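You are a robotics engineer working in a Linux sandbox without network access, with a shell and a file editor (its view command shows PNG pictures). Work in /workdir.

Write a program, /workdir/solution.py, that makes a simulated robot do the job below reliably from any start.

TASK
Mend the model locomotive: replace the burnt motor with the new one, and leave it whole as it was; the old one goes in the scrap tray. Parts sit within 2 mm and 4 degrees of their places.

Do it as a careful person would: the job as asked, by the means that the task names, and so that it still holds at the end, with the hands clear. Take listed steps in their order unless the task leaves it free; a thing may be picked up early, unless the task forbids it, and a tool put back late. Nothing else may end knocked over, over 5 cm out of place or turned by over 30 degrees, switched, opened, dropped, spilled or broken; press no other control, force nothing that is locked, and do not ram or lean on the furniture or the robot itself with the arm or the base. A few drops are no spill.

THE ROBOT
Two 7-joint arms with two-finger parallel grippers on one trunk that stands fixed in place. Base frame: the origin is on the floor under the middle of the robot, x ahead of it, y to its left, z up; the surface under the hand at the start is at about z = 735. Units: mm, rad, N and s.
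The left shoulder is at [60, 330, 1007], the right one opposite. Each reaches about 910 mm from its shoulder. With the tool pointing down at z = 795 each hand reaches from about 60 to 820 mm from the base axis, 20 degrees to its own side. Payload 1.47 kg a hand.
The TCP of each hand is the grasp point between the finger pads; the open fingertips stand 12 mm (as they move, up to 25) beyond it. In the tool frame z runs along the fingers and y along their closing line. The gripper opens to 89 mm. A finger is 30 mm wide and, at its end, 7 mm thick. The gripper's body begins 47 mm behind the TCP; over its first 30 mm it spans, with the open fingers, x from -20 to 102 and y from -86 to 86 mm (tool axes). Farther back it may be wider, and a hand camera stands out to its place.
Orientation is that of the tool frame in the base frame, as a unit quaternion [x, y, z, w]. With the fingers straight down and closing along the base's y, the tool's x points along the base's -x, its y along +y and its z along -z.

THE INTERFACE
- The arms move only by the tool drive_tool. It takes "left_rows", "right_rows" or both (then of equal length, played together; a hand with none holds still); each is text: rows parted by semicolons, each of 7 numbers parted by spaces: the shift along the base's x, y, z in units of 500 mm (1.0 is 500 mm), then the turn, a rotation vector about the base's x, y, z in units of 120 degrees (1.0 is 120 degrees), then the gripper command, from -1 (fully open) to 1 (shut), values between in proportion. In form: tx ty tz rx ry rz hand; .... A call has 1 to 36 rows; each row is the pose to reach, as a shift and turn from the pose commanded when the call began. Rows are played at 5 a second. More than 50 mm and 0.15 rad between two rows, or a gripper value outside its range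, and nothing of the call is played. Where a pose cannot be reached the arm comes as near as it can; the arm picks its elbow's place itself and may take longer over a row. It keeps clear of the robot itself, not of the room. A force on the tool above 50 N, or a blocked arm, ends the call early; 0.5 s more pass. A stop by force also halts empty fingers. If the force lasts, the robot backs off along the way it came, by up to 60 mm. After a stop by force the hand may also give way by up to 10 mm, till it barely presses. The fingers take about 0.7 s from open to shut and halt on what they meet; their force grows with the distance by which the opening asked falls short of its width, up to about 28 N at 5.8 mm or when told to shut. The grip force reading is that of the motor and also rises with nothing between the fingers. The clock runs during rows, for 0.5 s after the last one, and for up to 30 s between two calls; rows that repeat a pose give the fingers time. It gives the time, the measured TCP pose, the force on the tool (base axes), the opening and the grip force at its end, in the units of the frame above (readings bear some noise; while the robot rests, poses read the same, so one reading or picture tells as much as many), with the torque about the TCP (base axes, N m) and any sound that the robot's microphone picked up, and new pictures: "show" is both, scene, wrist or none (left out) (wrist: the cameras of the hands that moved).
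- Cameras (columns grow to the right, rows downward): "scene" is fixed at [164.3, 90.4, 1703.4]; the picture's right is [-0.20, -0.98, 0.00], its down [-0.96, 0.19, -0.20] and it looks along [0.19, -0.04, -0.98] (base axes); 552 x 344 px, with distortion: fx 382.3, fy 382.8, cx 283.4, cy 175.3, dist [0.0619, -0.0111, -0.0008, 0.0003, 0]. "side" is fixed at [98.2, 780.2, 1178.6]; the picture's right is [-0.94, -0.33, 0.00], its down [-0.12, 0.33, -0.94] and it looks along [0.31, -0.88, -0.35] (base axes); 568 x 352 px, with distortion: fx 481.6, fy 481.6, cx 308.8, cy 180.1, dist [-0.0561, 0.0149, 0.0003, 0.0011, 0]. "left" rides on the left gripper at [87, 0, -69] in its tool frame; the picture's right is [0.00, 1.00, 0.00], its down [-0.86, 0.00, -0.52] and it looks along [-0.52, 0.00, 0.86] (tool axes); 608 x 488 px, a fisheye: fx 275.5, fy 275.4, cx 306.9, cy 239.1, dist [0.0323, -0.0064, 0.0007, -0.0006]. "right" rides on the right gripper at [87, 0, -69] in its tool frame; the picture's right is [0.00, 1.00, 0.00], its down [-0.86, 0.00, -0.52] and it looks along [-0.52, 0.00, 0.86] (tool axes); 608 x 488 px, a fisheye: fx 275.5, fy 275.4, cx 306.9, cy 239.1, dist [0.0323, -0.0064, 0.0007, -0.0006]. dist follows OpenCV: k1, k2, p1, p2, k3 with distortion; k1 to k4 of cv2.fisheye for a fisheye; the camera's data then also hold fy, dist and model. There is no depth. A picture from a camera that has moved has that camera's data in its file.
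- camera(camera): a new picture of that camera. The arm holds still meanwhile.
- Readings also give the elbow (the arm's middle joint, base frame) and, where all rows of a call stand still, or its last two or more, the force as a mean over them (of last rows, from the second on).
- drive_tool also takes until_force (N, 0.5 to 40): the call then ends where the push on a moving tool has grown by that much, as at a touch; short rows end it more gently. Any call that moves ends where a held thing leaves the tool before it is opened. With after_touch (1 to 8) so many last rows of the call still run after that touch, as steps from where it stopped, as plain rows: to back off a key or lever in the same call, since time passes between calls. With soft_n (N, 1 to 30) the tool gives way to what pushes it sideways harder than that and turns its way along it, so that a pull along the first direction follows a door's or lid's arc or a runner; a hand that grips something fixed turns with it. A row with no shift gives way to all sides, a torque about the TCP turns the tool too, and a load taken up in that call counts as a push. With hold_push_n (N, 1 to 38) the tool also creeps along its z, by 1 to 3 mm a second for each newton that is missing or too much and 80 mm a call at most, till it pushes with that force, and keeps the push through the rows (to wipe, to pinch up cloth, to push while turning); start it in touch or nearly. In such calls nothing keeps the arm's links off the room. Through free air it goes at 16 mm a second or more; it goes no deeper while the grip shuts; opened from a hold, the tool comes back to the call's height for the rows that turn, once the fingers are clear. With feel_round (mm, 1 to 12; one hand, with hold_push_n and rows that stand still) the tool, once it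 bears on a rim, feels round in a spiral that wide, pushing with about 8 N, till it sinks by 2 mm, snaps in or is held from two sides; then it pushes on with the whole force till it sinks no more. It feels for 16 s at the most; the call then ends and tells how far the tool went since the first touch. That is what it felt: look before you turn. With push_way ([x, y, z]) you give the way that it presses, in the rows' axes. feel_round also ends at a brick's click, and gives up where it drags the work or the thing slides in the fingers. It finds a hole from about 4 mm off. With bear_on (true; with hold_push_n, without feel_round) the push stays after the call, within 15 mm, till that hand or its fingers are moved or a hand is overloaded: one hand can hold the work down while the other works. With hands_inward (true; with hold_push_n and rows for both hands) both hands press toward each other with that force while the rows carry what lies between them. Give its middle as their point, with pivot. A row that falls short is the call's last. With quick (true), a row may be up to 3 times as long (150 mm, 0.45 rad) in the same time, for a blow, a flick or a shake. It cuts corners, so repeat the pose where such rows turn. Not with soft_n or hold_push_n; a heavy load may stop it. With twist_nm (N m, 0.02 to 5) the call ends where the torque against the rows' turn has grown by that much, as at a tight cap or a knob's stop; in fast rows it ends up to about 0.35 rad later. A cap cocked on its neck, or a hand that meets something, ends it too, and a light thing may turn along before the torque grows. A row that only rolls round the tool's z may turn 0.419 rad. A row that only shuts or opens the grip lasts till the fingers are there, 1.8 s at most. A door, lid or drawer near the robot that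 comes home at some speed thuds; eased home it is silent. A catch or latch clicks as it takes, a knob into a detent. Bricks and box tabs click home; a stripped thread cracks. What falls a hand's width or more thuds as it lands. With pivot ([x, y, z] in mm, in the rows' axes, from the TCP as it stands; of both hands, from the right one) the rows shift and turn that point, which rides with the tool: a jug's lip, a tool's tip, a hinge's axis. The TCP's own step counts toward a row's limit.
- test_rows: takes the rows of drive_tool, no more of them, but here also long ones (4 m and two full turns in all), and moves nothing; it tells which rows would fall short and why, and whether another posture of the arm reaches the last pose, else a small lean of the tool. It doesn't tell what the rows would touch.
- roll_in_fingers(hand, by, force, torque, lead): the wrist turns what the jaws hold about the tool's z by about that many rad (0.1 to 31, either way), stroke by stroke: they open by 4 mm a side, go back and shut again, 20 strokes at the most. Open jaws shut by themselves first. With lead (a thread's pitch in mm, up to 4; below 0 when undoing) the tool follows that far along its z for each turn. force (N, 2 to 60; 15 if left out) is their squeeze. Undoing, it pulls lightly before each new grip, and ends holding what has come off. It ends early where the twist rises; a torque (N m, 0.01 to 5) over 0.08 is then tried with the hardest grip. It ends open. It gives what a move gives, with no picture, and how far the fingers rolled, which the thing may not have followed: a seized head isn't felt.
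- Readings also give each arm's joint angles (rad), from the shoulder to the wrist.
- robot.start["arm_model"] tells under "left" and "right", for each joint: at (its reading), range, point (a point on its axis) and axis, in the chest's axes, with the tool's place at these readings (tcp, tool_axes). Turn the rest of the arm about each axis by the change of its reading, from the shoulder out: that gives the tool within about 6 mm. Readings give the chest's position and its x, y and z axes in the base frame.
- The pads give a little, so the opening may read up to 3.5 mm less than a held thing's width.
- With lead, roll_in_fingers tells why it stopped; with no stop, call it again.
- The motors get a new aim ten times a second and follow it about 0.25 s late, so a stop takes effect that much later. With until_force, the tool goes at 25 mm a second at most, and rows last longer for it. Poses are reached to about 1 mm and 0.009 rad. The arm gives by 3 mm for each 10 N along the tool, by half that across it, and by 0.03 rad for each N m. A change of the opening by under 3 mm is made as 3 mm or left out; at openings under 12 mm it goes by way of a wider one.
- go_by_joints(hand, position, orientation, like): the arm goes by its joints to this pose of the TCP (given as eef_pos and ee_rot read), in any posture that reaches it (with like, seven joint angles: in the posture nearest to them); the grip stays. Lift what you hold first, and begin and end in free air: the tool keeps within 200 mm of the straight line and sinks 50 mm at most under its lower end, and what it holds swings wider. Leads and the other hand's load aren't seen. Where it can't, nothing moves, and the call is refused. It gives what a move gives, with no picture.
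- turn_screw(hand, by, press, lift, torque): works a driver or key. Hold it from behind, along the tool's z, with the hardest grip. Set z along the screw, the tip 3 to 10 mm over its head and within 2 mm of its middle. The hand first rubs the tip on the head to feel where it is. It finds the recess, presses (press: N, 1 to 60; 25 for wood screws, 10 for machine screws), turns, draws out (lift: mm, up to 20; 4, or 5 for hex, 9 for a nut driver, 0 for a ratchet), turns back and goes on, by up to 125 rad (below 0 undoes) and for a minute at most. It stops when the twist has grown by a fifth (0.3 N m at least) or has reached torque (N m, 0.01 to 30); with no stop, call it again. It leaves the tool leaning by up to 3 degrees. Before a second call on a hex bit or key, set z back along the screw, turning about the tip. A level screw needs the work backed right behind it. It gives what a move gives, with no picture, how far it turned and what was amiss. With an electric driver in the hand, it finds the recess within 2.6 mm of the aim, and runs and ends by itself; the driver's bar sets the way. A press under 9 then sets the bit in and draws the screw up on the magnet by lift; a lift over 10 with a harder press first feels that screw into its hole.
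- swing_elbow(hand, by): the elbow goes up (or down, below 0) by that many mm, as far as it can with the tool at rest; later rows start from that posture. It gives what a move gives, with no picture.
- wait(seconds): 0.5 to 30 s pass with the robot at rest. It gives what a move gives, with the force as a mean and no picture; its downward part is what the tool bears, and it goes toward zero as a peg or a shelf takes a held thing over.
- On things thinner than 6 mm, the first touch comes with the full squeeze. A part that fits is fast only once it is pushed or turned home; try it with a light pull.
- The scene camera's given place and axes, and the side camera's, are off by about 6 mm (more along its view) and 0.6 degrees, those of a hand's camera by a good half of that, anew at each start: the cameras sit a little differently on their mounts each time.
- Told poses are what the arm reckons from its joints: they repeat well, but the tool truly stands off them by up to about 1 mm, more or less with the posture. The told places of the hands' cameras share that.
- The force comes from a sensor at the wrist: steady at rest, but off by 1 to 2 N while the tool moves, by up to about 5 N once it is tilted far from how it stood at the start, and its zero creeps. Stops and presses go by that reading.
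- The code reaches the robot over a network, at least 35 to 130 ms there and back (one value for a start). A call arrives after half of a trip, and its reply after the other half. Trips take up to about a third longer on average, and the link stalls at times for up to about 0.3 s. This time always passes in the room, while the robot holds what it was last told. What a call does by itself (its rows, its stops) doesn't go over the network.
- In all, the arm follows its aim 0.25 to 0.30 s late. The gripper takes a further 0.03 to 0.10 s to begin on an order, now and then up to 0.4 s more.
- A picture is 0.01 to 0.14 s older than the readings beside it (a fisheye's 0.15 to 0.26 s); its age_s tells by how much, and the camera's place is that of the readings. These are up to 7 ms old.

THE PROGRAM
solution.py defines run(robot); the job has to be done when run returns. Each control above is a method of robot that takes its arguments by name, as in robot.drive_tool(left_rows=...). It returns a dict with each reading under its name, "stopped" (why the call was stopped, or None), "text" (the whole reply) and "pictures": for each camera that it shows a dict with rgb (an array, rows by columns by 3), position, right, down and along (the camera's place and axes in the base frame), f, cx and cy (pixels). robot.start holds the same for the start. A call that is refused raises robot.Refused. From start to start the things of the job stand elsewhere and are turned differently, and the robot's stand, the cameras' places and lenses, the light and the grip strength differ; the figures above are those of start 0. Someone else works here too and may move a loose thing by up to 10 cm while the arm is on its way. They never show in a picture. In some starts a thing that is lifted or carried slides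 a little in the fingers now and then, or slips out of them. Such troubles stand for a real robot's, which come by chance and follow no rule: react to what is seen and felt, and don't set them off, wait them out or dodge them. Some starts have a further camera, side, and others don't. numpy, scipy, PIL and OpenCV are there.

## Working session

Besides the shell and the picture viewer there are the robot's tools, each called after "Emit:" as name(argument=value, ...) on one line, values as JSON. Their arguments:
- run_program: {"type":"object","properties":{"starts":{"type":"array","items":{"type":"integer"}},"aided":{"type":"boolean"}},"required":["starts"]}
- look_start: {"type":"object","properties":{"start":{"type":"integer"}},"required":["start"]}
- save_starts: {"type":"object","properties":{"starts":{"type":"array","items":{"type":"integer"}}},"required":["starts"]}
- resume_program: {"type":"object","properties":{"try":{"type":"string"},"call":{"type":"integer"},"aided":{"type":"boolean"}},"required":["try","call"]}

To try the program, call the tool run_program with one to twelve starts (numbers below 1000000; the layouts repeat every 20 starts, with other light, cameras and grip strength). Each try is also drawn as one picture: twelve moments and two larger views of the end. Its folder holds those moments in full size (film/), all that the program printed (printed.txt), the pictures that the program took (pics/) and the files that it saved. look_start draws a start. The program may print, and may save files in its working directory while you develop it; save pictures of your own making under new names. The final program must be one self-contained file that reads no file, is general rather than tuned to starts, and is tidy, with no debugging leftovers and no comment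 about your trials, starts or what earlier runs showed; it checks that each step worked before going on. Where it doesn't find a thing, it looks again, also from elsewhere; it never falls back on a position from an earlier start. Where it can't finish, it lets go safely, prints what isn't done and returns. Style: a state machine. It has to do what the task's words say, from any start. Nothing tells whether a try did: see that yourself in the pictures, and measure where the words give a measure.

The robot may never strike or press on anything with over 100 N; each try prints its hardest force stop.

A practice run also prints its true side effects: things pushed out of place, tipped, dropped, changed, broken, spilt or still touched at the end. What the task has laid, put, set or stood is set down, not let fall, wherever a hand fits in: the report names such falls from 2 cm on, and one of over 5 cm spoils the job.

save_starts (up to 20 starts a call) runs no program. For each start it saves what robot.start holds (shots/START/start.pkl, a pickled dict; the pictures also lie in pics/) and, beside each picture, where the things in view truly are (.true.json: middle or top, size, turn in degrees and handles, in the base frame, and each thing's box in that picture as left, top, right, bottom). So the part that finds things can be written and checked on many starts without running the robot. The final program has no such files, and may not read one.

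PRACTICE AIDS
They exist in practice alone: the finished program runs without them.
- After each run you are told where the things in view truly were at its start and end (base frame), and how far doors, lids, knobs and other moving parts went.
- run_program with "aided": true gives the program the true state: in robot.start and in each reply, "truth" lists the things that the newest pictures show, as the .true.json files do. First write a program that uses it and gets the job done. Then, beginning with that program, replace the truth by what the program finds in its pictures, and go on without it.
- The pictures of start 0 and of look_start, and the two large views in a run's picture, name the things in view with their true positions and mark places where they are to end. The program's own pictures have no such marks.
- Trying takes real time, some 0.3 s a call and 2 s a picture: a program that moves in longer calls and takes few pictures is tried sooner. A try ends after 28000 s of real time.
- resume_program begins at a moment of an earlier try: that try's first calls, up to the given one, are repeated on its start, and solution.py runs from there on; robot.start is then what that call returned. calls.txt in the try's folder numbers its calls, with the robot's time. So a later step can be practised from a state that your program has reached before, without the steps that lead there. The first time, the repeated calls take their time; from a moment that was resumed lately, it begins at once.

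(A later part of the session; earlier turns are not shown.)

```bash
cd /workdir && cat src/d_job.py
```

```text
# ----------------------------------------------------------------------------------------- the job

TABLE_HEIGHT = 735.0
WORKSPACE = (450.0, 0.0)

# The board and the leaflet that stands on it, in the frame of the chassis (x to the robot's left,
# y toward the robot).
BOARD_LEVEL, BOARD_THICKNESS = -25.0, 9.0
BOARD = box(-265, 265, -120, 200, BOARD_LEVEL, BOARD_LEVEL)
SEARCH = box(-310, 310, -130, 250, -37, 55)
LEAFLET_FOOT, LEAFLET_SLOPE, LEAFLET_HEIGHT, LEAFLET_HALF_WIDTH = -118.0, 1.73, 280.0, 215.0
TRAY_FLOOR = 4.0

# The left hand holds the chassis down between the bogies, so that all wheels stay on the rails.
# It bears off the middle, and so has to push several times as hard as the right hand pulls.
BRACE_LEAN, BRACE_SPARE, BRACE_LEVERAGE, BRACE_FORCES = 62.0, 13.0, 3.0, (10.0, 36.0)

# A part that has fallen over is handed to the left hand, which takes it by its end and rolls it upright.
HANDOVER = (20.0, 50.0, 95.0)

TRIES, GRIPS = 8, 24

HOME, LAID, LOOSE, HELD, SCRAPPED = 'home', 'laid in', 'loose', 'held', 'scrapped'


@dataclasses.dataclass(eq=False)
class Thing:
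    name: str
    shape: Shape
    frame: np.ndarray = None
    place: str = LOOSE
    askew: bool = False     # whether it may lie anywhere and any way up, as after a fall
    seat: float = 0.0       # height over the deck at which it is home
    entry: float = 0.0      # how far above that it meets the rim of its socket
    catch: float = 0.0      # how far above that it rests till it is pressed; 0 if it is not pressed
    clips: bool = False     # whether it snaps in with a sound
    top: float = 0.0        # height of the face that it is pressed on
    width: float = 0.0      # between the fingers
    grip: float = 0.0       # height of the TCP over its foot
    room: float = 2.0       # that the fingers are given around it; it grows each time that they meet something
    two_way: bool = False   # whether it may go in either way round
    brace: tuple = (48, 26)  # where along the deck, and how far apart, the left fingers bear while it is pulled


@dataclasses.dataclass
class Grip:
    frame: np.ndarray       # of the hand
    width: float            # of what is between the fingers
    opening: float
    overlap: float = 0.0    # how far the open hand reaches into other things; below 0, its room to spare


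def between_fingers(points, tips):
    """From where to where along the closing line points, given in the hand's frame, lie between the fingers."""
    inside = points[(abs(points[:, 0]) < 16) & (points[:, 2] > tips), 1]
    return (inside.min(), inside.max()) if len(inside) > 10 else (-OPEN, OPEN)


def grip_across(tips, part, spare):
    """The grip that has its fingertips at this frame, moved along the closing line to the part's middle."""
    first, last = between_fingers(carried(inv(tips) @ part.frame, part.shape.skin), 0)
    width = last - first
    return Grip(tips @ pose(0, (first + last) / 2, finger_reach(width)), width, min(width + spare, OPEN))


def squared(in_hand, shape, width):
    """A part's frame in the hand, once the closing fingers have squared and centred it."""
    axis = abs(in_hand[1, :3]).argmax()
    swing = pose(*carried(in_hand, shape.middle))
    swing[:3, :3] = Rotation.align_vectors([Y], [in_hand[:3, axis] * np.sign(in_hand[1, axis])])[0].as_matrix()
    in_hand = swing @ pose(*-swing[:3, 3]) @ in_hand
    return pose(y=-np.mean(between_fingers(carried(in_hand, shape.skin), -finger_reach(width)))) @ in_hand


class Job:
    """A state machine: each state is a method that returns the next state."""

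    def __init__(self, robot):
        self.robot, self.readings = robot, dict(robot.start)
        self.left, self.right = Hand(robot, 'left', self.readings), Hand(robot, 'right', self.readings)
        self.bracket = inv(self.right.frame) @ camera_frame(robot.start['pictures']['right'])
        self.mount = np.zeros(6)
        self.chassis = Thing('chassis', chassis_shape())
        self.tray = Thing('scrap tray', tray_shape())
        self.shell = Thing('shell', shell_shape(), place=HOME, seat=0, entry=9, catch=1, clips=True, top=42.8,
                           width=36.6, grip=39, brace=(43, 31.5))
        self.decoder = Thing('decoder', decoder_shape(), place=HOME, seat=14, entry=5.1, catch=1, clips=True, top=18,
                             width=19.6, grip=36.5)
        self.weight = Thing('weight', weight_shape(), place=HOME, seat=0, entry=4.8, top=23, width=20.8, grip=34)
        motor = dict(seat=-4, entry=5.8, catch=2, top=20, width=16, grip=32, two_way=True)
        self.burnt = Thing('burnt motor', motor_shape('brown', 'brown'), place=HOME, **motor)
        self.new = Thing('new motor', motor_shape('grey', 'gold'), **motor)
        self.parts = [self.burnt, self.new, self.weight, self.decoder, self.shell]
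        self.part = self.goal = self.target = self.in_hand = self.idle = self.left_idle = self.trouble = None
        self.setbacks, self.grips = collections.Counter(), collections.Counter()

    def run(self):
        state = self.find_locomotive
        while state:
            try:
                state = state()
            except (Trouble, self.robot.Refused) as trouble:
                print('%s: %s' % (state.__name__, trouble))
                state, self.trouble = self.recover, trouble

    # ------------------------------------------------------------------------------------- states

    def find_locomotive(self):
        """Find the locomotive roughly, and make the left hand ready beside it."""
        deck = TABLE_HEIGHT + BOARD_THICKNESS - BOARD_LEVEL
        around = pose(*WORKSPACE, deck, 90)
        self.left.swing_to(around @ pose(420, 30, 230))
        self.right.swing_to(around @ pose(-100, 20, 230))
        for view in self.overviews(around):
            frame, score = spot(view, self.shell.shape, WORKSPACE, 320, deck)
            if score > 0.45:
                self.place_chassis(facing(frame, around))
                self.park_left()
                return self.measure_locomotive
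        raise Trouble('the locomotive is not in sight')

    def measure_locomotive(self):
        """Look at it from all sides and touch its roof: that gives its frame and the camera's mount."""
        whole = Shape(self.shell.shape.solids, [*self.shell.shape.edges, *rectangle(-98.6, 98.6, 18.5, 0)])
        fits = []
        stations = ((-90, 25, 125), (-90, 40, 80), (180, 10, 85), (90, 55, 90), (0, 20, 125), (0, 10, 78))
        for yaw, ahead, height in stations:
            guess = self.chassis.frame
            view = self.look(guess @ pose(yaw=yaw) @ pose(ahead, 0, height), OPEN)
            fit = Fit([view], whole, guess, (9, 9, 5, 3, 1.5, 1) if len(fits) < 4 else (4, 4, 3, 1, 1, 1))
            for level in guess[2, 3] + np.array([0, -6, 6, -12, 12, -18, 18]):
                if fit.support < 0.7:
                    spotted = facing(spot(view, self.shell.shape, guess[:2, 3], 38, level)[0], guess)
                    fit = max(fit, Fit([view], whole, spotted, (9, 9, 4, 3, 1.5, 1)), key=lambda fit: fit.support)
            if fit.support > 0.5:
                fits.append(fit)
                self.mount, frame = calibrate(fits, guess)
                self.place_chassis(frame)
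        if len(fits) < 5:
            raise Trouble('the locomotive could not be measured')
        gap = self.feel_top(self.shell, 12)
        self.right.move(raised(self.right.frame, 20))
        self.mount, frame = calibrate(fits, raised(self.chassis.frame, gap))
        self.place_chassis(frame)
        return self.survey

    def survey(self):
        """See where the tray and the loose parts lie, so that they are known to be in the way."""
        missing = [self.tray] + [part for part in self.parts if part.place == LOOSE and not part.askew]
        for view in self.overviews(self.chassis.frame):
            for thing in list(missing):
                frame = self.spot_on_board(view, thing)
                if frame is not None:
                    missing.remove(thing)
                    if thing.frame is None or norm((frame - thing.frame)[:2, 3]) > 12:
                        thing.frame = frame
            if not missing:
                break
        for thing in missing:
            if thing.frame is None:
                raise Trouble('the %s is not in sight' % thing.name)
        return self.choose

    def choose(self):
        """Decide which part is moved next, and where to."""
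        if self.part and self.part.place == HELD:
            return self.carry
        if self.setbacks[self.part] > TRIES or self.grips[self.part] > GRIPS:
            return self.withdraw
        if self.right.wound_up:
            self.unwind()
        for self.part in self.parts:
            if self.part.askew:
                return self.search
            if self.part.place == LAID:
                self.goal = LOOSE
                return self.locate
        if self.burnt.place == HOME:
            self.part = [part for part in self.parts if part.place == HOME][-1]
            self.goal = SCRAPPED if self.part is self.burnt else LOOSE
        elif self.burnt.place != SCRAPPED:
            self.part, self.goal = self.burnt, SCRAPPED
        else:
            waiting = [part for part in self.parts[1:] if part.place != HOME]
            if not waiting:
                return self.inspect
            self.part, self.goal = waiting[0], HOME
        return self.locate

    def locate(self):
        """Measure the part from close by, right before it is gripped."""
        part = self.part
        if part.place in (HOME, LAID):
            if self.check_seat(part):
                return self.grip
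            if part.place == LAID:
                part.place = LOOSE
            raise Trouble('the %s is not in its seat' % part.name)
        self.find(part)
        part.askew = part.place == LOOSE and self.usual_grip(part).overlap > 0
        return self.choose if part.askew or part.place == SCRAPPED else self.grip

    def search(self):
        """See how a part lies that has fallen or is hemmed in, and decide how it is put right."""
        part = self.part
        self.goal = SCRAPPED if part is self.burnt else LOOSE
        over_seat = norm((part.frame - self.chassis.frame)[:2, 3]) < 15
        if over_seat and part is not self.burnt and self.check_seat(part, 0.5):
            part.place, part.askew = LAID, False
            return self.choose
        self.find_askew(part)
        middle, (yaw, pitch, roll) = carried(part.frame, part.shape.middle), numbers(part.frame)[3:]
        floor = self.floor_under(part, middle)
        lying = part.shape.lying(pose(*middle[:2], floor, yaw), 0, roll)
        if abs(pitch) < 450 / part.shape.length and middle[2] < carried(lying, part.shape.middle)[2] + 4:
            part.frame = lying
            if part is self.burnt and floor > self.board_height:
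                part.place, part.askew = SCRAPPED, False
            elif part is not self.burnt and abs(roll) < 12:
                part.askew = self.usual_grip(part).overlap > -1
        if not part.askew:
            return self.choose
        return self.grip if self.in_socket(part) or self.any_grip(part).overlap < 0 else self.drag

    def drag(self):
        """Bear on a hemmed-in part with the shut fingertips, and draw it into the open."""
        part, hand = self.part, self.right
        self.grips[part] += 1
        skin, middle = carried(part.frame, part.shape.skin), carried(part.frame, part.shape.middle)
        top = skin[norm((skin - middle)[:, :2], axis=1) < 14, 2].max()
        tips = facing(pose(*middle[:2], top, numbers(part.frame)[3]), pose(yaw=135))
        self.travel(tips @ pose(z=finger_reach(0) + 8), 0)
        above = hand.frame[2, 3]
        if not hand.touch(above - finger_reach(0) - skin[:, 2].min() + 3):
            raise Trouble('the top of the %s is not felt' % part.name)
        shift = self.way_out(part)
        hand.play(hand.way(pose(*shift) @ hand.frame, 2.5), hold_push_n=4)
        part.frame = pose(*shift) @ part.frame
        hand.move(raised(hand.frame, above + 15 - hand.frame[2, 3]), step=12)
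        return self.choose

    def grip(self):
        """Lower the open fingers around the part, and close them."""
        part, hand = self.part, self.right
        self.grips[part] += 1
        if part.place != LOOSE:
            grip = Grip(part.frame @ pose(z=part.grip), part.width, part.width + 12)
        else:
            grip = self.any_grip(part) if part.askew else self.usual_grip(part)
        tips = carried(grip.frame, hand_skin(grip.opening))[:, 2].min()
        self.travel(raised(grip.frame, carried(part.frame, part.shape.skin)[:, 2].max() + 5 - tips), grip.opening)
        hand.move(raised(grip.frame, hand.frame[2, 3] - grip.frame[2, 3]), rest=1)
        if hand.move(grip.frame, step=4, rest=1, until_force=5):
            part.room = min(part.room + 2, 8)
            raise Trouble('the fingers met something beside the %s' % part.name)
        self.idle = hand.force
        hand.set_fingers(0)
        if hand.width < 3 or abs(hand.width - grip.width + 1) > (8 if part.askew else 2.6):
            raise Trouble('the fingers did not close on the %s' % part.name)
        self.in_hand = squared(inv(hand.frame) @ part.frame, part.shape, grip.width)
        if part.two_way and not part.askew:
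            self.in_hand = facing(self.in_hand, pose())
        if (part.catch and self.in_socket(part)) or (part.askew and self.sticks(self.idle, 2.2)):
            return self.pull_off
        part.place = HELD
        return self.carry

    def pull_off(self):
        """Pull the part out of its catch while the left hand holds the chassis down."""
        part, hand = self.part, self.right
        start, idle, pull = hand.frame[2, 3], self.idle, 0.0
        self.brace()
        for _ in range(30):
            needed = np.clip(BRACE_LEVERAGE * (pull + 1), *BRACE_FORCES)
            if self.left.force[2] - self.left_idle[2] < needed - 3 and not self.left.bear(self.left_idle, needed):
                break
            hand.shift(z=1.0)
            pull, rise = idle[2] - hand.force[2], hand.frame[2, 3] - start
            if hand.heard('pop') or (rise > part.catch + 2 and pull < max(2, rise / 2)):
                part.place = HELD
                break
            if pull > 38 or rise > 12:
                break
        if part.place != HELD:
            hand.bear(idle, 0)
        self.park_left()
        if part.place != HELD:
            raise Trouble('the %s did not come off' % part.name)
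        return self.carry

    def carry(self):
        """Take the part to just above where it is to go."""
        part = self.part
        if self.goal == HOME:
            self.travel(self.seat_of(part) @ inv(self.in_hand))
            return self.lay_in
        if self.goal == SCRAPPED:
            self.find(self.tray)
            self.target = self.place_in_tray()
        elif self.can_be_turned(part):
            return self.turn_over
< truncated lines 304-622 >
...on_deck = carried(inv(self.chassis.frame), middle)

        def fitted(guesses):
            fits.extend(Fit(views, shape, guess, (4, 4, 4, 7, 7, 8), bodies) for guess in guesses)
            return max(fits, key=lambda fit: fit.support + (part is self.new) * terminals(views, fit.frame, bodies))

        floor = pose(*middle[:2], self.floor_under(part, middle), numbers(rough)[3])
        best = fitted([shape.lying(floor, 0, roll) for roll in range(0, 360, 90)]
                      + [self.seat_of(part) @ pose(z=2)] * bool(norm(on_deck[:2]) < 12))
        if best.support < 0.7:
            best = fitted(shape.rolled(raised(rough, -3), range(0, 360, 45)))
        if best.support < 0.7 and part.two_way and within(self.chassis.shape.hull, on_deck):
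            # A motor that falls on the deck may stand leaning against one of the decoder's towers.
            best = fitted(shape.lying(self.chassis.frame @ pose(yaw=end) @ pose(-34), pitch, roll)
                          for end, pitch, roll in itertools.product((0, 180), (30, 43, 56), (0, 90)))
        if 0.3 < best.support < 0.7:
            best = fitted(shape.rolled(best.frame, range(22, 360, 45)))
        return best.frame, score + best.support

    def find_askew(self, part):
        """Search for a part that may lie any way up: first near where it was, then all over the board."""
        views = list(itertools.islice(self.overviews(self.chassis.frame), 3))
        last, tried, best = part.frame, [], (part.frame, 0)
        for reach in (60 + part.shape.length / 2, 600, 600, 600):
            part.frame, score = self.seek(views, part, last[:3, 3], reach, 3.5, tried)
            if score > 0.2:
                tried.append(carried(part.frame, part.shape.middle))
                best = max(best, self.measure_askew(part), key=lambda found: found[1])
            if best[1] > 1:
                break
        part.frame = facing(best[0], last) if best[1] > 0.9 else last
        if best[1] <= 0.9:
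            raise Trouble('the %s is not to be found' % part.name)

    # ----------------------------------------------------------------------------------- planning

    def usual_grip(self, part):
        """The grip of an upright loose part with which it can be laid in."""
        return self.roomiest(part, [
            (Grip(part.frame @ pose(0, 0, part.grip + higher, turn), part.width, part.width + spare), higher - spare)
            for turn, (spare, higher) in itertools.product((0, 180), ((14, 0), (8, 0), (8, 3)))])

    def any_grip(self, part):
        """A grip from above for a part that lies anyhow: across it or by its ends."""
        middle = carried(part.frame, part.shape.middle)
        skin = carried(part.frame, part.shape.skin)
        levels = skin[norm((skin - middle)[:, :2], axis=1) < 20, 2]
        under = pose(*middle[:2], levels.min(), numbers(part.frame)[3])
        heights = [height for height in (3, 7, 11, 19, 27) if height < max(np.ptp(levels) - 8, 4)]
        return self.roomiest(part, [
            (grip_across(under @ pose(yaw=turn) @ pose(along, 0, height), part, spare),
             height / 2 + abs(along + 4) / 4 + (8 if turn % 180 else 0) - spare / 2)
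            for turn, along, height, spare
            in itertools.product((0, 90, 180, 270), (-4, 4, -12, 12), heights, (20, 14, 8))])

    def roomiest(self, part, choices):
        """Of grips with their costs, the cheapest that is in reach and leaves room for the fingers."""
        terrain, hand, rated = self.terrain(part.room, part), self.right, []
        for grip, cost in choices:
            if grip.width < OPEN - 5:
                grip.overlap = max(terrain.overlap(carried(grip.frame, hand_skin(width)))
                                   for width in (grip.opening, grip.width))
                cost += 10 * max(grip.overlap + 1, 0) + abs(hand.unwound(grip.frame)[3] + 270) / 100
                rated.append((cost + (0 if hand.reaches(grip.frame) else 500), grip))
        return min(rated, key=lambda choice: choice[0])[1]

    def can_be_turned(self, part):
        """Whether the held part has fallen over, and is held level, with its end free for the left hand."""
        lengthwise = abs(self.in_hand[0, 0]) > 0.99 and carried(self.in_hand, part.shape.middle)[0] > 2
        return lengthwise and tilt(self.in_hand) > 45 and self.setbacks[part] <= TRIES

    def way_out(self, part):
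        """The shift along the board that takes a part farthest from other things without running into them."""
        skin = carried(part.frame, part.shape.skin[::3])
        low = skin * (1, 1, 0) + (0, 0, self.board_height)
        close, wide = self.terrain(0, part), self.terrain(16, part)

        def cost(shift):
            blocked = max(close.share_in(skin + share * shift + 2 * Z) for share in (0.25, 0.5, 0.75, 1))
            off_board = np.mean(~within(BOARD, carried(inv(self.chassis.frame), skin + shift)))
            return 10 * blocked + wide.share_in(low + shift) + off_board + norm(shift) / 300

        return min((length * pose(yaw=yaw)[:3, 0] for yaw in range(0, 360, 15) for length in (25, 40, 60)), key=cost)

    def free_place(self, part):
        """A frame on the bare board that leaves room for the fingers around everything.

        It is near the chassis and within easy reach, but off the ways that the motors go.
        """
        shape, floor = part.shape, raised(self.chassis.frame, BOARD_LEVEL)
        lying = self.handiest([shape.lying(floor @ pose(yaw=yaw), *self.attitude())
                               for yaw in ((0, 180) if part.two_way else (0,))])
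        cover = np.vstack([carried(lying, box_skin(shape.hull, 8)),
                           carried(lying @ inv(self.in_hand), hand_skin(self.right.width + 14)[::3]),
                           carried(floor @ pose(z=part.grip), hand_skin(part.width + 14)[::3])])
        bodies = [carried(thing.frame, thing.shape.skin) for thing in self.others()]
        bodies.append(carried(self.chassis.frame, box_skin(box(90, 265, -30, 30, BOARD_LEVEL, 0), 3)))
        if self.new.place == LOOSE and part is not self.new:
            bodies.append(carried(self.new.frame, box_skin(box(-20, 20, -28, 28, 0, 20), 3)))
        half = shape.hull[:2, 1]
        places = np.array(list(itertools.product(*[np.arange(low + edge, high - edge, 6)
                                                   for (low, high), edge in zip(BOARD, half + 25)])))
        ways = np.vstack([np.linspace(0, carried(inv(floor), thing.frame[:3, 3])[:2], 20)
                          for thing in (self.tray, self.new) if thing is not part])
        aside = norm((abs(places[:, None] - ways) - half).clip(min=0), axis=2).min(1)
        shifts = places @ floor[:3, :2].T
        costs = (norm(places, axis=1) - 3 * aside.clip(max=100) + 60 * (places[:, 1] > 0)
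                 + 5 * (self.right.stretch(floor[:3, 3] + shifts) + 100).clip(min=0))
        terrains = [Terrain(self.chassis.frame, bodies, margin) for margin in (26, 14, 8)]
        for place, terrain in zip(*np.divmod(np.argsort(costs[:, None] + (0, 50, 200), axis=None), 3)):
            if terrains[terrain].overlap(cover + shifts[place]) < -1:
                return pose(*shifts[place]) @ lying
        raise Trouble('there is no room for the %s' % part.name)

    def place_in_tray(self):
        floors = [self.tray.frame @ pose(0, 0, TRAY_FLOOR, yaw) for yaw in (0, 180)]
        return self.handiest([self.part.shape.lying(floor, *self.attitude()) for floor in floors])

    def attitude(self):
        """The held part's pitch and roll for setting down: level, or as it hangs if it lay askew."""
        return numbers(self.in_hand)[4:] if self.part.askew else (0, 0)

    def handiest(self, frames):
        """Of these frames for the held part, the one that suits the wrist best."""
        return min(frames, key=lambda frame: abs(self.right.unwound(frame @ inv(self.in_hand))[3] + 220))

    # ------------------------------------------------------------------------------------- moving

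    def travel(self, goal, opening=None):
        """Go up, across and down to goal, or to above it, as low as hand and load keep clear of all."""
        hand, terrain = self.right, self.terrain(5)
        widths = {round(hand.width), round(hand.width if opening is None else opening)}
        body = np.vstack([hand_skin(width) for width in widths])
        loaded = self.part and self.part.place == HELD
        if loaded:
            body = np.vstack([body, carried(self.in_hand, self.part.shape.skin)])

        def lowest(frame, over_board):
            points = carried(frame, body)
            return frame[2, 3] + max(terrain.overlap(points) + 6, self.board_height + over_board - points[:, 2].min())

        # A loose thing may have been moved, so a longer way passes over the tallest of them everywhere.
        tips = (0, 0, -finger_reach(0))
        distance = norm((carried(goal, tips) - carried(hand.frame, tips))[:2])
        headroom = self.shell.shape.height + 5 if distance > 25 else 10
        end = max(goal[2, 3], lowest(goal, 10))
        cruise = max(end, *[lowest(frame, headroom) for frame in [hand.frame, *hand.way(goal, 6)]])
        if hand.frame[2, 3] < cruise - 2:
            hand.move(raised(hand.frame, cruise - hand.frame[2, 3]), step=15)
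        hand.move(raised(goal, cruise - goal[2, 3]), opening, step=15 if loaded else 30)
        if cruise > end + 2:
            hand.move(raised(goal, max(end, min(cruise, lowest(goal, 60))) - goal[2, 3]), step=20)
            if hand.move(raised(goal, end - goal[2, 3]), step=5, until_force=4):
                raise Trouble('something is in the way')

    def sink(self, aim, depth):
        """Lower the held part toward aim; tells whether it came to rest less than depth above it."""
        hand, idle, stalls = self.right, self.right.force, 0
        for _ in range(30):
            push, miss = hand.force - idle, (aim - hand.frame)[:3, 3]
            if push[2] > 1.5 and -miss[2] < depth:
                hand.shift(z=0.25 * push[2])
                return True
            stalls += push[2] > 5
            if stalls > 3:
                break
            sideways = 0.25 * push[:2] if norm(push) > 1 else 0.5 * miss[:2]
            hand.shift(*sideways.clip(-0.8, 0.8), -0.8 if push[2] <= 5 else 0)
        return False

    def sticks(self, idle, load):
        """Lift the gripped part a little; if that takes more than load, the chassis hangs on it: lower it again."""
        hand = self.right
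        for _ in range(3):
            hand.shift(z=1.7)
            if idle[2] - hand.force[2] > load:
                return hand.bear(idle, 3)
        return False

    def let_go(self):
        part, hand = self.part, self.right
        part.frame, part.place = hand.frame @ self.in_hand, LOOSE
        if not part.askew:
            part.frame = levelled(part.frame)
        hand.set_fingers(hand.width + 11)
        hand.move(raised(hand.frame, part.shape.height + 8), step=12)

    def unwind(self):
        """Bring the right arm back to its usual posture, high over the board."""
        hand, high = self.right, self.chassis.frame @ pose(-80, 70, 230)
        with contextlib.suppress(OutOfReach):
            hand.move(raised(hand.frame, high[2, 3] - 50 - hand.frame[2, 3]))
            hand.move(pose(*high[:3, 3], *numbers(hand.frame)[3:]))
        hand.swing_to(high)

    def gap_over(self, part):
        """How far the shut fingertips stand above the part's top as it is when home."""
        return self.right.frame[2, 3] - finger_reach(0) - self.seat_of(part)[2, 3] - part.top

    def feel_top(self, part, margin):
        """Touch the part's top with the shut fingertips; tells how far it stands above home."""
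        hand, above = self.right, self.seat_of(part) @ pose(z=part.top + finger_reach(0) + margin)
        if hand.opening:
            hand.move(raised(above, 8), 0, step=12, rest=4)
        hand.move(above, rest=2)
        idle = hand.force[2]
        if not hand.touch(2 * margin + 3, 2.5, 1):
            raise Trouble('the top of the %s is not felt' % part.name)
        for _ in range(4):
            if hand.force[2] - idle < 2:
                hand.shift(z=-0.6)
        return self.gap_over(part)

    def push_home(self, part, least):
        """Push on until the part snaps in or, if it has no clips, bears that force at home. Tells if it snapped."""
        hand = self.right
        idle = hand.force - (0, 0, 2.5)
        for _ in range(40):
            hand.step_straight(idle, -1.0)
            push, snapped = hand.force[2] - idle[2], hand.heard('snap', 'click')
            if snapped or push > 41 or (not part.clips and push > least and self.gap_over(part) < 0.4):
                break
        hand.step_straight(idle, -0.7)
        hand.bear(idle, 1)
        return snapped

    def brace_frame(self, x, z):
        """The left hand's frame, leaning along the chassis, with its fingers' lowest corners at x, z."""
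        return self.chassis.frame @ pose(x, 0, z, 0, BRACE_LEAN) @ pose(-15, 0, finger_reach(30))

    def brace(self):
        """Set the left fingers on the deck, one on either side of what stands on it."""
        hand, (x, opening) = self.left, self.part.brace
        hand.move(self.brace_frame(130, 25), opening + BRACE_SPARE, rest=1)
        self.left_idle = hand.force
        if hand.move(self.brace_frame(x, 5), step=10, rest=1, until_force=5):
            raise Trouble('the left hand met something on the chassis')
        hand.set_fingers(opening)
        for _ in range(2):
            hand.step_straight(self.left_idle, 0)
        if not hand.touch(10):
            raise Trouble('the left hand does not feel the deck')

    def park_left(self):
        """Take the left hand off the chassis or the part, to where the right one has room everywhere."""
        hand, parked = self.left, self.brace_frame(320, 150)
        if self.left_idle is not None:
            hand.bear(self.left_idle, 0)
            hand.move(raised(hand.frame, 6), self.part.brace[1] + BRACE_SPARE, step=3)
            hand.move(self.brace_frame(130, 30), step=20)
            self.left_idle = None
        rolled = (numbers(inv(parked) @ hand.frame)[3] + 90) % 360 - 90
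        if hand.holds and self.part.place != HELD:
            hand.roll(-rolled)
            hand.touch(140)
            rolled = 0
        if hand.holds or rolled > 10:
            hand.set_fingers(hand.width + 14)
            hand.move(hand.frame @ pose(z=60), step=15)
            hand.roll(-rolled)
        hand.move(parked, 45)

    def free_hands(self):
        """Let go of whatever the hands grip, and take them off the work."""
        hand = self.right
        if hand.holds:
            hand.set_fingers(hand.width + 11)
        if self.chassis.frame is not None:
            self.park_left()
        if hand.frame[2, 3] < TABLE_HEIGHT + 160:
            hand.move(raised(hand.frame, 35), step=12)


def run(robot):
    Job(robot).run()
```

```bash
cd /workdir && sed -n 295,625p src/d_job.py
```

```text
        part = self.part
        if self.goal == HOME:
            self.travel(self.seat_of(part) @ inv(self.in_hand))
            return self.lay_in
        if self.goal == SCRAPPED:
            self.find(self.tray)
            self.target = self.place_in_tray()
        elif self.can_be_turned(part):
            return self.turn_over
        else:
            self.target = self.free_place(part)
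        self.travel(raised(self.target @ inv(self.in_hand), 20 if part.askew else 0))
        return self.set_down

    def turn_over(self):
        """Hand the part to the left hand by its end, let that roll it upright, and take it back."""
        part, right, left = self.part, self.right, self.left
        shape, held = part.shape, facing(self.in_hand, pose())
        depth = min(20, shape.length / 2 - 17.5)
        end = pose(*carried(held, shape.middle + (shape.length / 2 - depth, 0, 0)), pitch=90)
        self.travel(self.chassis.frame @ pose(*HANDOVER, 0, BRACE_LEAN) @ inv(end))
        taking, width = right.frame @ end @ pose(z=finger_reach(20)), np.ptp(shape.hull[1])
        first, turn = {1: (90, -90), -1: (90, 90)}.get(round(numbers(held)[5] / 90), (180, -180))
        left.move(taking @ pose(z=60), width + 14)
        left.roll(first)
        if left.move(taking @ pose(yaw=first), step=5, rest=1, until_force=3):
            raise Trouble('the left hand met the %s' % part.name)
        left.set_fingers(0)
        if left.width < 8:
            raise Trouble('the left hand did not get the %s' % part.name)
        in_left, part.place = inv(left.frame) @ right.frame @ self.in_hand, LOOSE
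        part.frame = raised(self.chassis.frame @ pose(*HANDOVER[:2]), BOARD_LEVEL)
        right.set_fingers(right.width + 14)
        right.move(right.frame @ pose(z=50), part.width + 18, step=12)
        left.roll(turn)
        fit = Fit([self.look()], shape, left.frame @ in_left, (4, 3, 6, 3, 10, 5), [(left.frame, hand_boxes(width))])
        part.frame = fit.frame if fit.support > 0.5 else fit.guess
        if right.move(facing(part.frame, right.frame) @ pose(-4, 0, part.grip - 3), step=4, rest=1, until_force=3):
            raise Trouble('the right hand met the %s' % part.name)
        right.set_fingers(0)
        if abs(right.width - part.width + 1) > 3:
            raise Trouble('the right hand did not get the %s back' % part.name)
        self.in_hand, part.place = squared(inv(right.frame) @ part.frame, shape, part.width), HELD
        self.park_left()
        return self.carry

    def set_down(self):
        """Lower the part till it stands on the board or in the tray, and let it go."""
        part, hand = self.part, self.right
        self.check_hold()
        goal, doubt = self.target @ inv(self.in_hand), 20 if part.askew else 4
        hand.move(raised(goal, hand.frame[2, 3] - goal[2, 3]))
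        if hand.move(raised(goal, doubt), step=5, until_force=4):
            hand.move(raised(hand.frame, 15))
            raise Trouble('something lies where the %s is to go' % part.name)
        if not hand.touch(doubt + 14, 2.5, 1):
            raise Trouble('nothing is under the %s' % part.name)
        self.let_go()
        if not part.askew:
            self.find(part)
        return self.choose

    def lay_in(self):
        """Lower the part into its socket with little force, giving way to the socket's bevels."""
        part, hand = self.part, self.right
        self.check_hold()
        home = self.seat_of(part) @ inv(self.in_hand)
        hand.move(raised(home, hand.frame[2, 3] - home[2, 3]), rest=1)
        hand.move(raised(home, part.entry + 2.5), step=5, rest=2, until_force=4)
        for x, y in ((0, 0), (1.2, 0), (-1.2, 0), (0, 1.2), (0, -1.2), (2.4, 0), (-2.4, 0)):
            aim = self.seat_of(part) @ pose(x, y) @ inv(self.in_hand)
            hand.move(raised(aim, part.entry + 2), rest=2)
            idle = hand.force
            if self.sink(aim, (part.entry + part.catch) / 2 + 0.3) or self.sticks(idle, 1.5):
                self.let_go()
                part.place = LAID
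                return self.press
            self.check_hold()
        raise Trouble('the %s does not go into its socket' % part.name)

    def press(self):
        """Press the part home with the shut fingertips, and feel that it has gone down."""
        part, hand = self.part, self.right
        if not self.check_seat(part):
            raise Trouble('the %s is not in its socket' % part.name)
        gap, snapped = self.feel_top(part, 6), False
        for least in (14, 40):
            if part.catch and not snapped and gap < part.catch + 2.4 and (least < 40 or gap > 0.5):
                snapped = self.push_home(part, least)
                gap = self.feel_top(part, 5)
        hand.move(raised(hand.frame, 10))
        if gap > (0.6 if part.clips and not snapped else 1.1):
            raise Trouble('the %s stands %.1f mm too high' % (part.name, gap))
        part.place = HOME
        return self.choose

    def inspect(self):
        """See that the locomotive is whole and the burnt motor is in the tray."""
        self.part = self.shell
        if not self.check_seat(self.shell):
            self.shell.place = LAID
            raise Trouble('the shell is not in its seat')
        self.part = self.burnt
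        self.find(self.tray)
        self.find(self.burnt)
        return self.withdraw if self.burnt.place == SCRAPPED else self.choose

    def withdraw(self):
        """Set down what is still held, lift the hands clear, and say how the job stands."""
        try:
            if self.right.holds and self.part and self.part.place == HELD:
                self.right.touch(250)
            self.free_hands()
            self.right.move(raised(self.right.frame, 80))
        except (Trouble, self.robot.Refused) as trouble:
            print('The hands may not be clear: %s' % trouble)
        undone = ['the %s is not in place' % part.name for part in self.parts[1:] if part.place != HOME]
        if self.burnt.place != SCRAPPED:
            undone.append('the burnt motor is not in the scrap tray')
        print('Not done: ' + '; '.join(undone) if undone else 'The locomotive is mended.')

    def recover(self):
        """After a step that failed: get to a safe state and look around, or give up with empty hands."""
        part, hand = self.part, self.right
        self.setbacks[part] += 1
        if self.setbacks[part] > TRIES + (2 if part else 0):
            return self.withdraw
        if part and part.place == HELD and hand.holds:
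            self.park_left()
            if self.setbacks[part] > TRIES:
                self.goal = LOOSE
            if self.check_hold():
                return self.carry
        else:
            if part and part.place == HELD:
                part.frame = levelled(hand.frame @ self.in_hand)
                part.frame[2, 3] = self.board_height
            if part and part.place not in (HOME, LAID):
                part.place, part.askew = LOOSE, True
            self.free_hands()
        if part is None:
            return self.find_locomotive
        if hand.wound_up or isinstance(self.trouble, OutOfReach):
            self.unwind()
        return self.survey

    # ------------------------------------------------------------------------------------ knowing

    @property
    def board_height(self):
        return self.chassis.frame[2, 3] + BOARD_LEVEL

    def place_chassis(self, frame):
        self.chassis.frame = frame
        for part in self.parts:
            if part.place == HOME:
                part.frame = self.seat_of(part)

    def seat_of(self, part):
        return raised(self.chassis.frame, part.seat)

    def in_socket(self, part):
        """Whether the part lies so near its seat that the socket may hold it."""
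        off = carried(inv(self.seat_of(part)) @ part.frame, part.shape.middle) - part.shape.middle
        return (abs(off) < (14, 8, part.entry + 7)).all()

    def others(self, *but):
        things = [self.chassis, self.tray, *self.parts]
        return [thing for thing in things if thing not in but and thing.frame is not None and thing.place != HELD]

    def bodies(self, *but):
        bodies = [(thing.frame, thing.shape.boxes) for thing in self.others(*but)]
        if self.part and self.part.place == HELD and self.part not in but:
            bodies.append((self.right.frame @ self.in_hand, self.part.shape.boxes))
        return bodies

    def terrain(self, margin, *but):
        return Terrain(self.chassis.frame, [carried(t.frame, t.shape.skin) for t in self.others(*but)], margin)

    # ------------------------------------------------------------------------------------ looking

    def board_points(self):
        around = pose(*WORKSPACE, TABLE_HEIGHT - BOARD_LEVEL, 90) if self.chassis.frame is None else self.chassis.frame
        return carried(around, box_skin(BOARD, 12))

    def look(self, goal=None, opening=None):
        """The right hand's view once it has come to rest, where it stands or as near goal as is safe."""
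        hand = self.right
        if goal is not None:
            self.travel(goal, opening)
        hand.play([hand.frame] * 4, show='wrist')
        fingers = hand_boxes(hand.width)[3:] + [[-3, 3], [-1.5, 1.5], [-3, 0]]
        return View(self.readings['pictures']['right'], hand.frame @ self.bracket, self.mount,
                    [(hand.frame, fingers)], self.board_points())

    def overviews(self, around):
        """Views of the whole board, one after the other."""
        for x, y in ((-50, 20), (70, 70), (-150, 90)):
            goal = around @ pose(x, y, 230)
            if self.chassis.frame is None:
                self.right.move(goal)
            yield self.look(None if self.chassis.frame is None else goal)
        picture = self.robot.camera(camera='scene')['pictures']['scene']
        yield View(picture, camera_frame(picture), np.zeros(6), [], self.board_points())

    def check_seat(self, part, support=0.35):
        """Measure the chassis and the part on it; tells whether the part sits in its socket."""
        for ahead, height in ((12, 0), (35, 25)):
            above = self.chassis.frame @ pose(ahead, 0, max(part.seat + part.shape.height, 25) + 33 + height)
            view = self.look(above, OPEN)
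            fit = Fit([view], part.shape, self.seat_of(part), (5, 3, 1.5, 2, 1, 1), self.bodies(part))
            if part is not self.shell:
                self.measure_chassis(view)
            elif part.place == HOME and fit.support > 0.45:
                self.place_chassis(level_like(fit.frame, self.chassis.frame))
            off = numbers(inv(self.seat_of(part)) @ fit.frame)
            if part is self.burnt or (fit.support > support and (abs(off[:3]) < (3, 2, 3.5)).all()):
                part.frame = self.seat_of(part) @ pose(z=0 if part.place == HOME else off[2])
                return True
        return False

    def measure_chassis(self, view):
        fit = Fit([view], self.chassis.shape, self.chassis.frame, (5, 3, 0.4, 1.5, 0.3, 0.3), self.bodies(self.chassis))
        if fit.support > 0.5:
            self.place_chassis(level_like(fit.frame, self.chassis.frame))

    def check_hold(self):
        """Take note of how far the part has slid in the fingers; tells whether it has."""
        if self.part.askew:
            return False
        fit = Fit([self.look()], self.part.shape, self.right.frame @ self.in_hand, (8, 1, 8, 0.7, 10, 0.7))
        x, z, pitch = fit.change[::2] - (0, 0.5, 0)
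        slide = pose(x * (abs(x) > 2.5), 0, z * (abs(z) > 1), pitch=pitch * (abs(pitch) > 2))
        if fit.support > 0.5:
            self.in_hand = self.in_hand @ slide
        return fit.support > 0.5 and not np.allclose(slide, pose())

    def floor_under(self, thing, position):
        if thing is not self.tray and self.tray.frame is not None:
            if within(self.tray.shape.hull, carried(inv(self.tray.frame), position)):
                return self.board_height + TRAY_FLOOR
        return self.board_height

    def spot_on_board(self, view, thing):
        """The rough frame of an upright thing in an overview, or None."""
        frame, score = spot(view, thing.shape, self.chassis.frame[:2, 3], 340, self.board_height, self.before_leaflet)
        if score > 0.3:
            return frame if thing.frame is None else facing(frame, thing.frame)

    def before_leaflet(self, points):
        return carried(inv(self.chassis.frame), points)[..., 1] > LEAFLET_FOOT

    def find(self, thing):
        """Measure a loose thing from close by. If it is not where it was, search the board for it."""
        def places():
            yield thing.frame
            for view in self.overviews(self.chassis.frame):
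                frame = self.spot_on_board(view, thing)
                if frame is not None:
                    yield frame

        for thing.frame in places():
            for _ in range(3):
                guess = thing.frame
                view = self.look(*self.viewpoint(thing))
                frame, score = spot(view, thing.shape, guess[:2, 3], 38, self.floor_under(thing, guess[:3, 3]))
                fit = Fit([view], thing.shape, facing(frame, guess), (7, 7, 0.7, 8, 0.7, 0.7), self.bodies(thing))
                if score < 0.2 or fit.support < (0.2 if thing is self.burnt else 0.4):
                    break
                thing.frame = level_like(fit.frame, frame)
                moved = numbers(inv(guess) @ thing.frame)
                if norm(moved[:2]) < 15 and abs(moved[3]) < 15:
                    if thing is self.burnt:
                        thing.place = SCRAPPED if frame[2, 3] > self.board_height + 1 else LOOSE
                    return
        raise Trouble('the %s is not to be found' % thing.name)

    def viewpoint(self, thing):
        holding = self.part.place == HELD
        if thing is self.tray:
            above = pose(*thing.frame[:3, 3], numbers(self.chassis.frame)[3]) @ pose(45, 0, 75)
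        else:
            above = pose(*thing.frame[:3, 3], numbers(self.usual_grip(thing).frame)[3])
            above = above @ pose(10, 0, max(thing.shape.height + 33, 60))
        return above, None if holding else OPEN

    def glances(self, part):
        """Close views of a part from along its length and from its sides, as far as there is room."""
        hand, terrain, views = self.right, self.terrain(5), []
        yaws = numbers(part.frame)[3] + np.array([0, 180])
        yaw = min(yaws, key=lambda yaw: abs(hand.unwound(pose(yaw=yaw))[3] + 200))
        over = pose(*carried(part.frame, part.shape.middle), yaw)
        for x, y in ((65, 90), (-25, 0), (65, -90), (105, 0), (15, -60), (15, 60)):
            goal = over @ pose(x, y, 45 + 0.35 * part.shape.length)
            if len(views) < 4 and hand.reaches(goal) and terrain.overlap(carried(goal, hand_skin(OPEN))) < 40:
                views.append(self.look(goal, OPEN))
        return views

    def seek(self, views, part, centre, reach, cell, tried=()):
        """Where in the free room around centre, away from the places tried, the part's colours are; and the score."""
        inside = [thing for thing in self.parts if part is self.shell and thing.place == HOME]
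        terrain, to_chassis = self.terrain(2, part, *inside), inv(self.chassis.frame)

        def free(points):
            cells, levels = terrain.cells(points)
            clear = (levels > terrain.heights[cells] - 4) & self.before_leaflet(points)
            clear &= (levels > BOARD_LEVEL) | ~within(BOARD, carried(to_chassis, points))
            for place in tried:
                clear &= norm(points - place, axis=1) > 30
            return clear

        x, y, _ = carried(to_chassis, centre)
        bounds = box(x - reach, x + reach, y - reach, y + reach, -37, 55).clip(SEARCH[:, :1], SEARCH[:, 1:])
        return Cloud(views, part.shape, self.chassis.frame, bounds, cell, free, self.bodies(part)).best()

    def measure_askew(self, part):
        """The frame of a part that is known roughly and may lie any way up, and how sure it is."""
        shape, bodies, views = part.shape, self.bodies(part), self.glances(part)
        if len(views) < 2:
            return part.frame, 0
        for thing in self.others(part, self.chassis):
            if thing.place == LOOSE and not thing.askew and norm((thing.frame - part.frame)[:2, 3]) < 130:
                fit = Fit(views, thing.shape, thing.frame, (7, 7, 0.7, 6, 0.7, 0.7), self.bodies(thing))
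                if fit.support > 0.45:
                    thing.frame = level_like(fit.frame, thing.frame)
        rough, score = self.seek(views, part, carried(part.frame, shape.middle), shape.length / 2 + 35, 1.5)
        middle, fits = carried(rough, shape.middle), []
        on_deck = carried(inv(self.chassis.frame), middle)

        def fitted(guesses):
            fits.extend(Fit(views, shape, guess, (4, 4, 4, 7, 7, 8), bodies) for guess in guesses)
```

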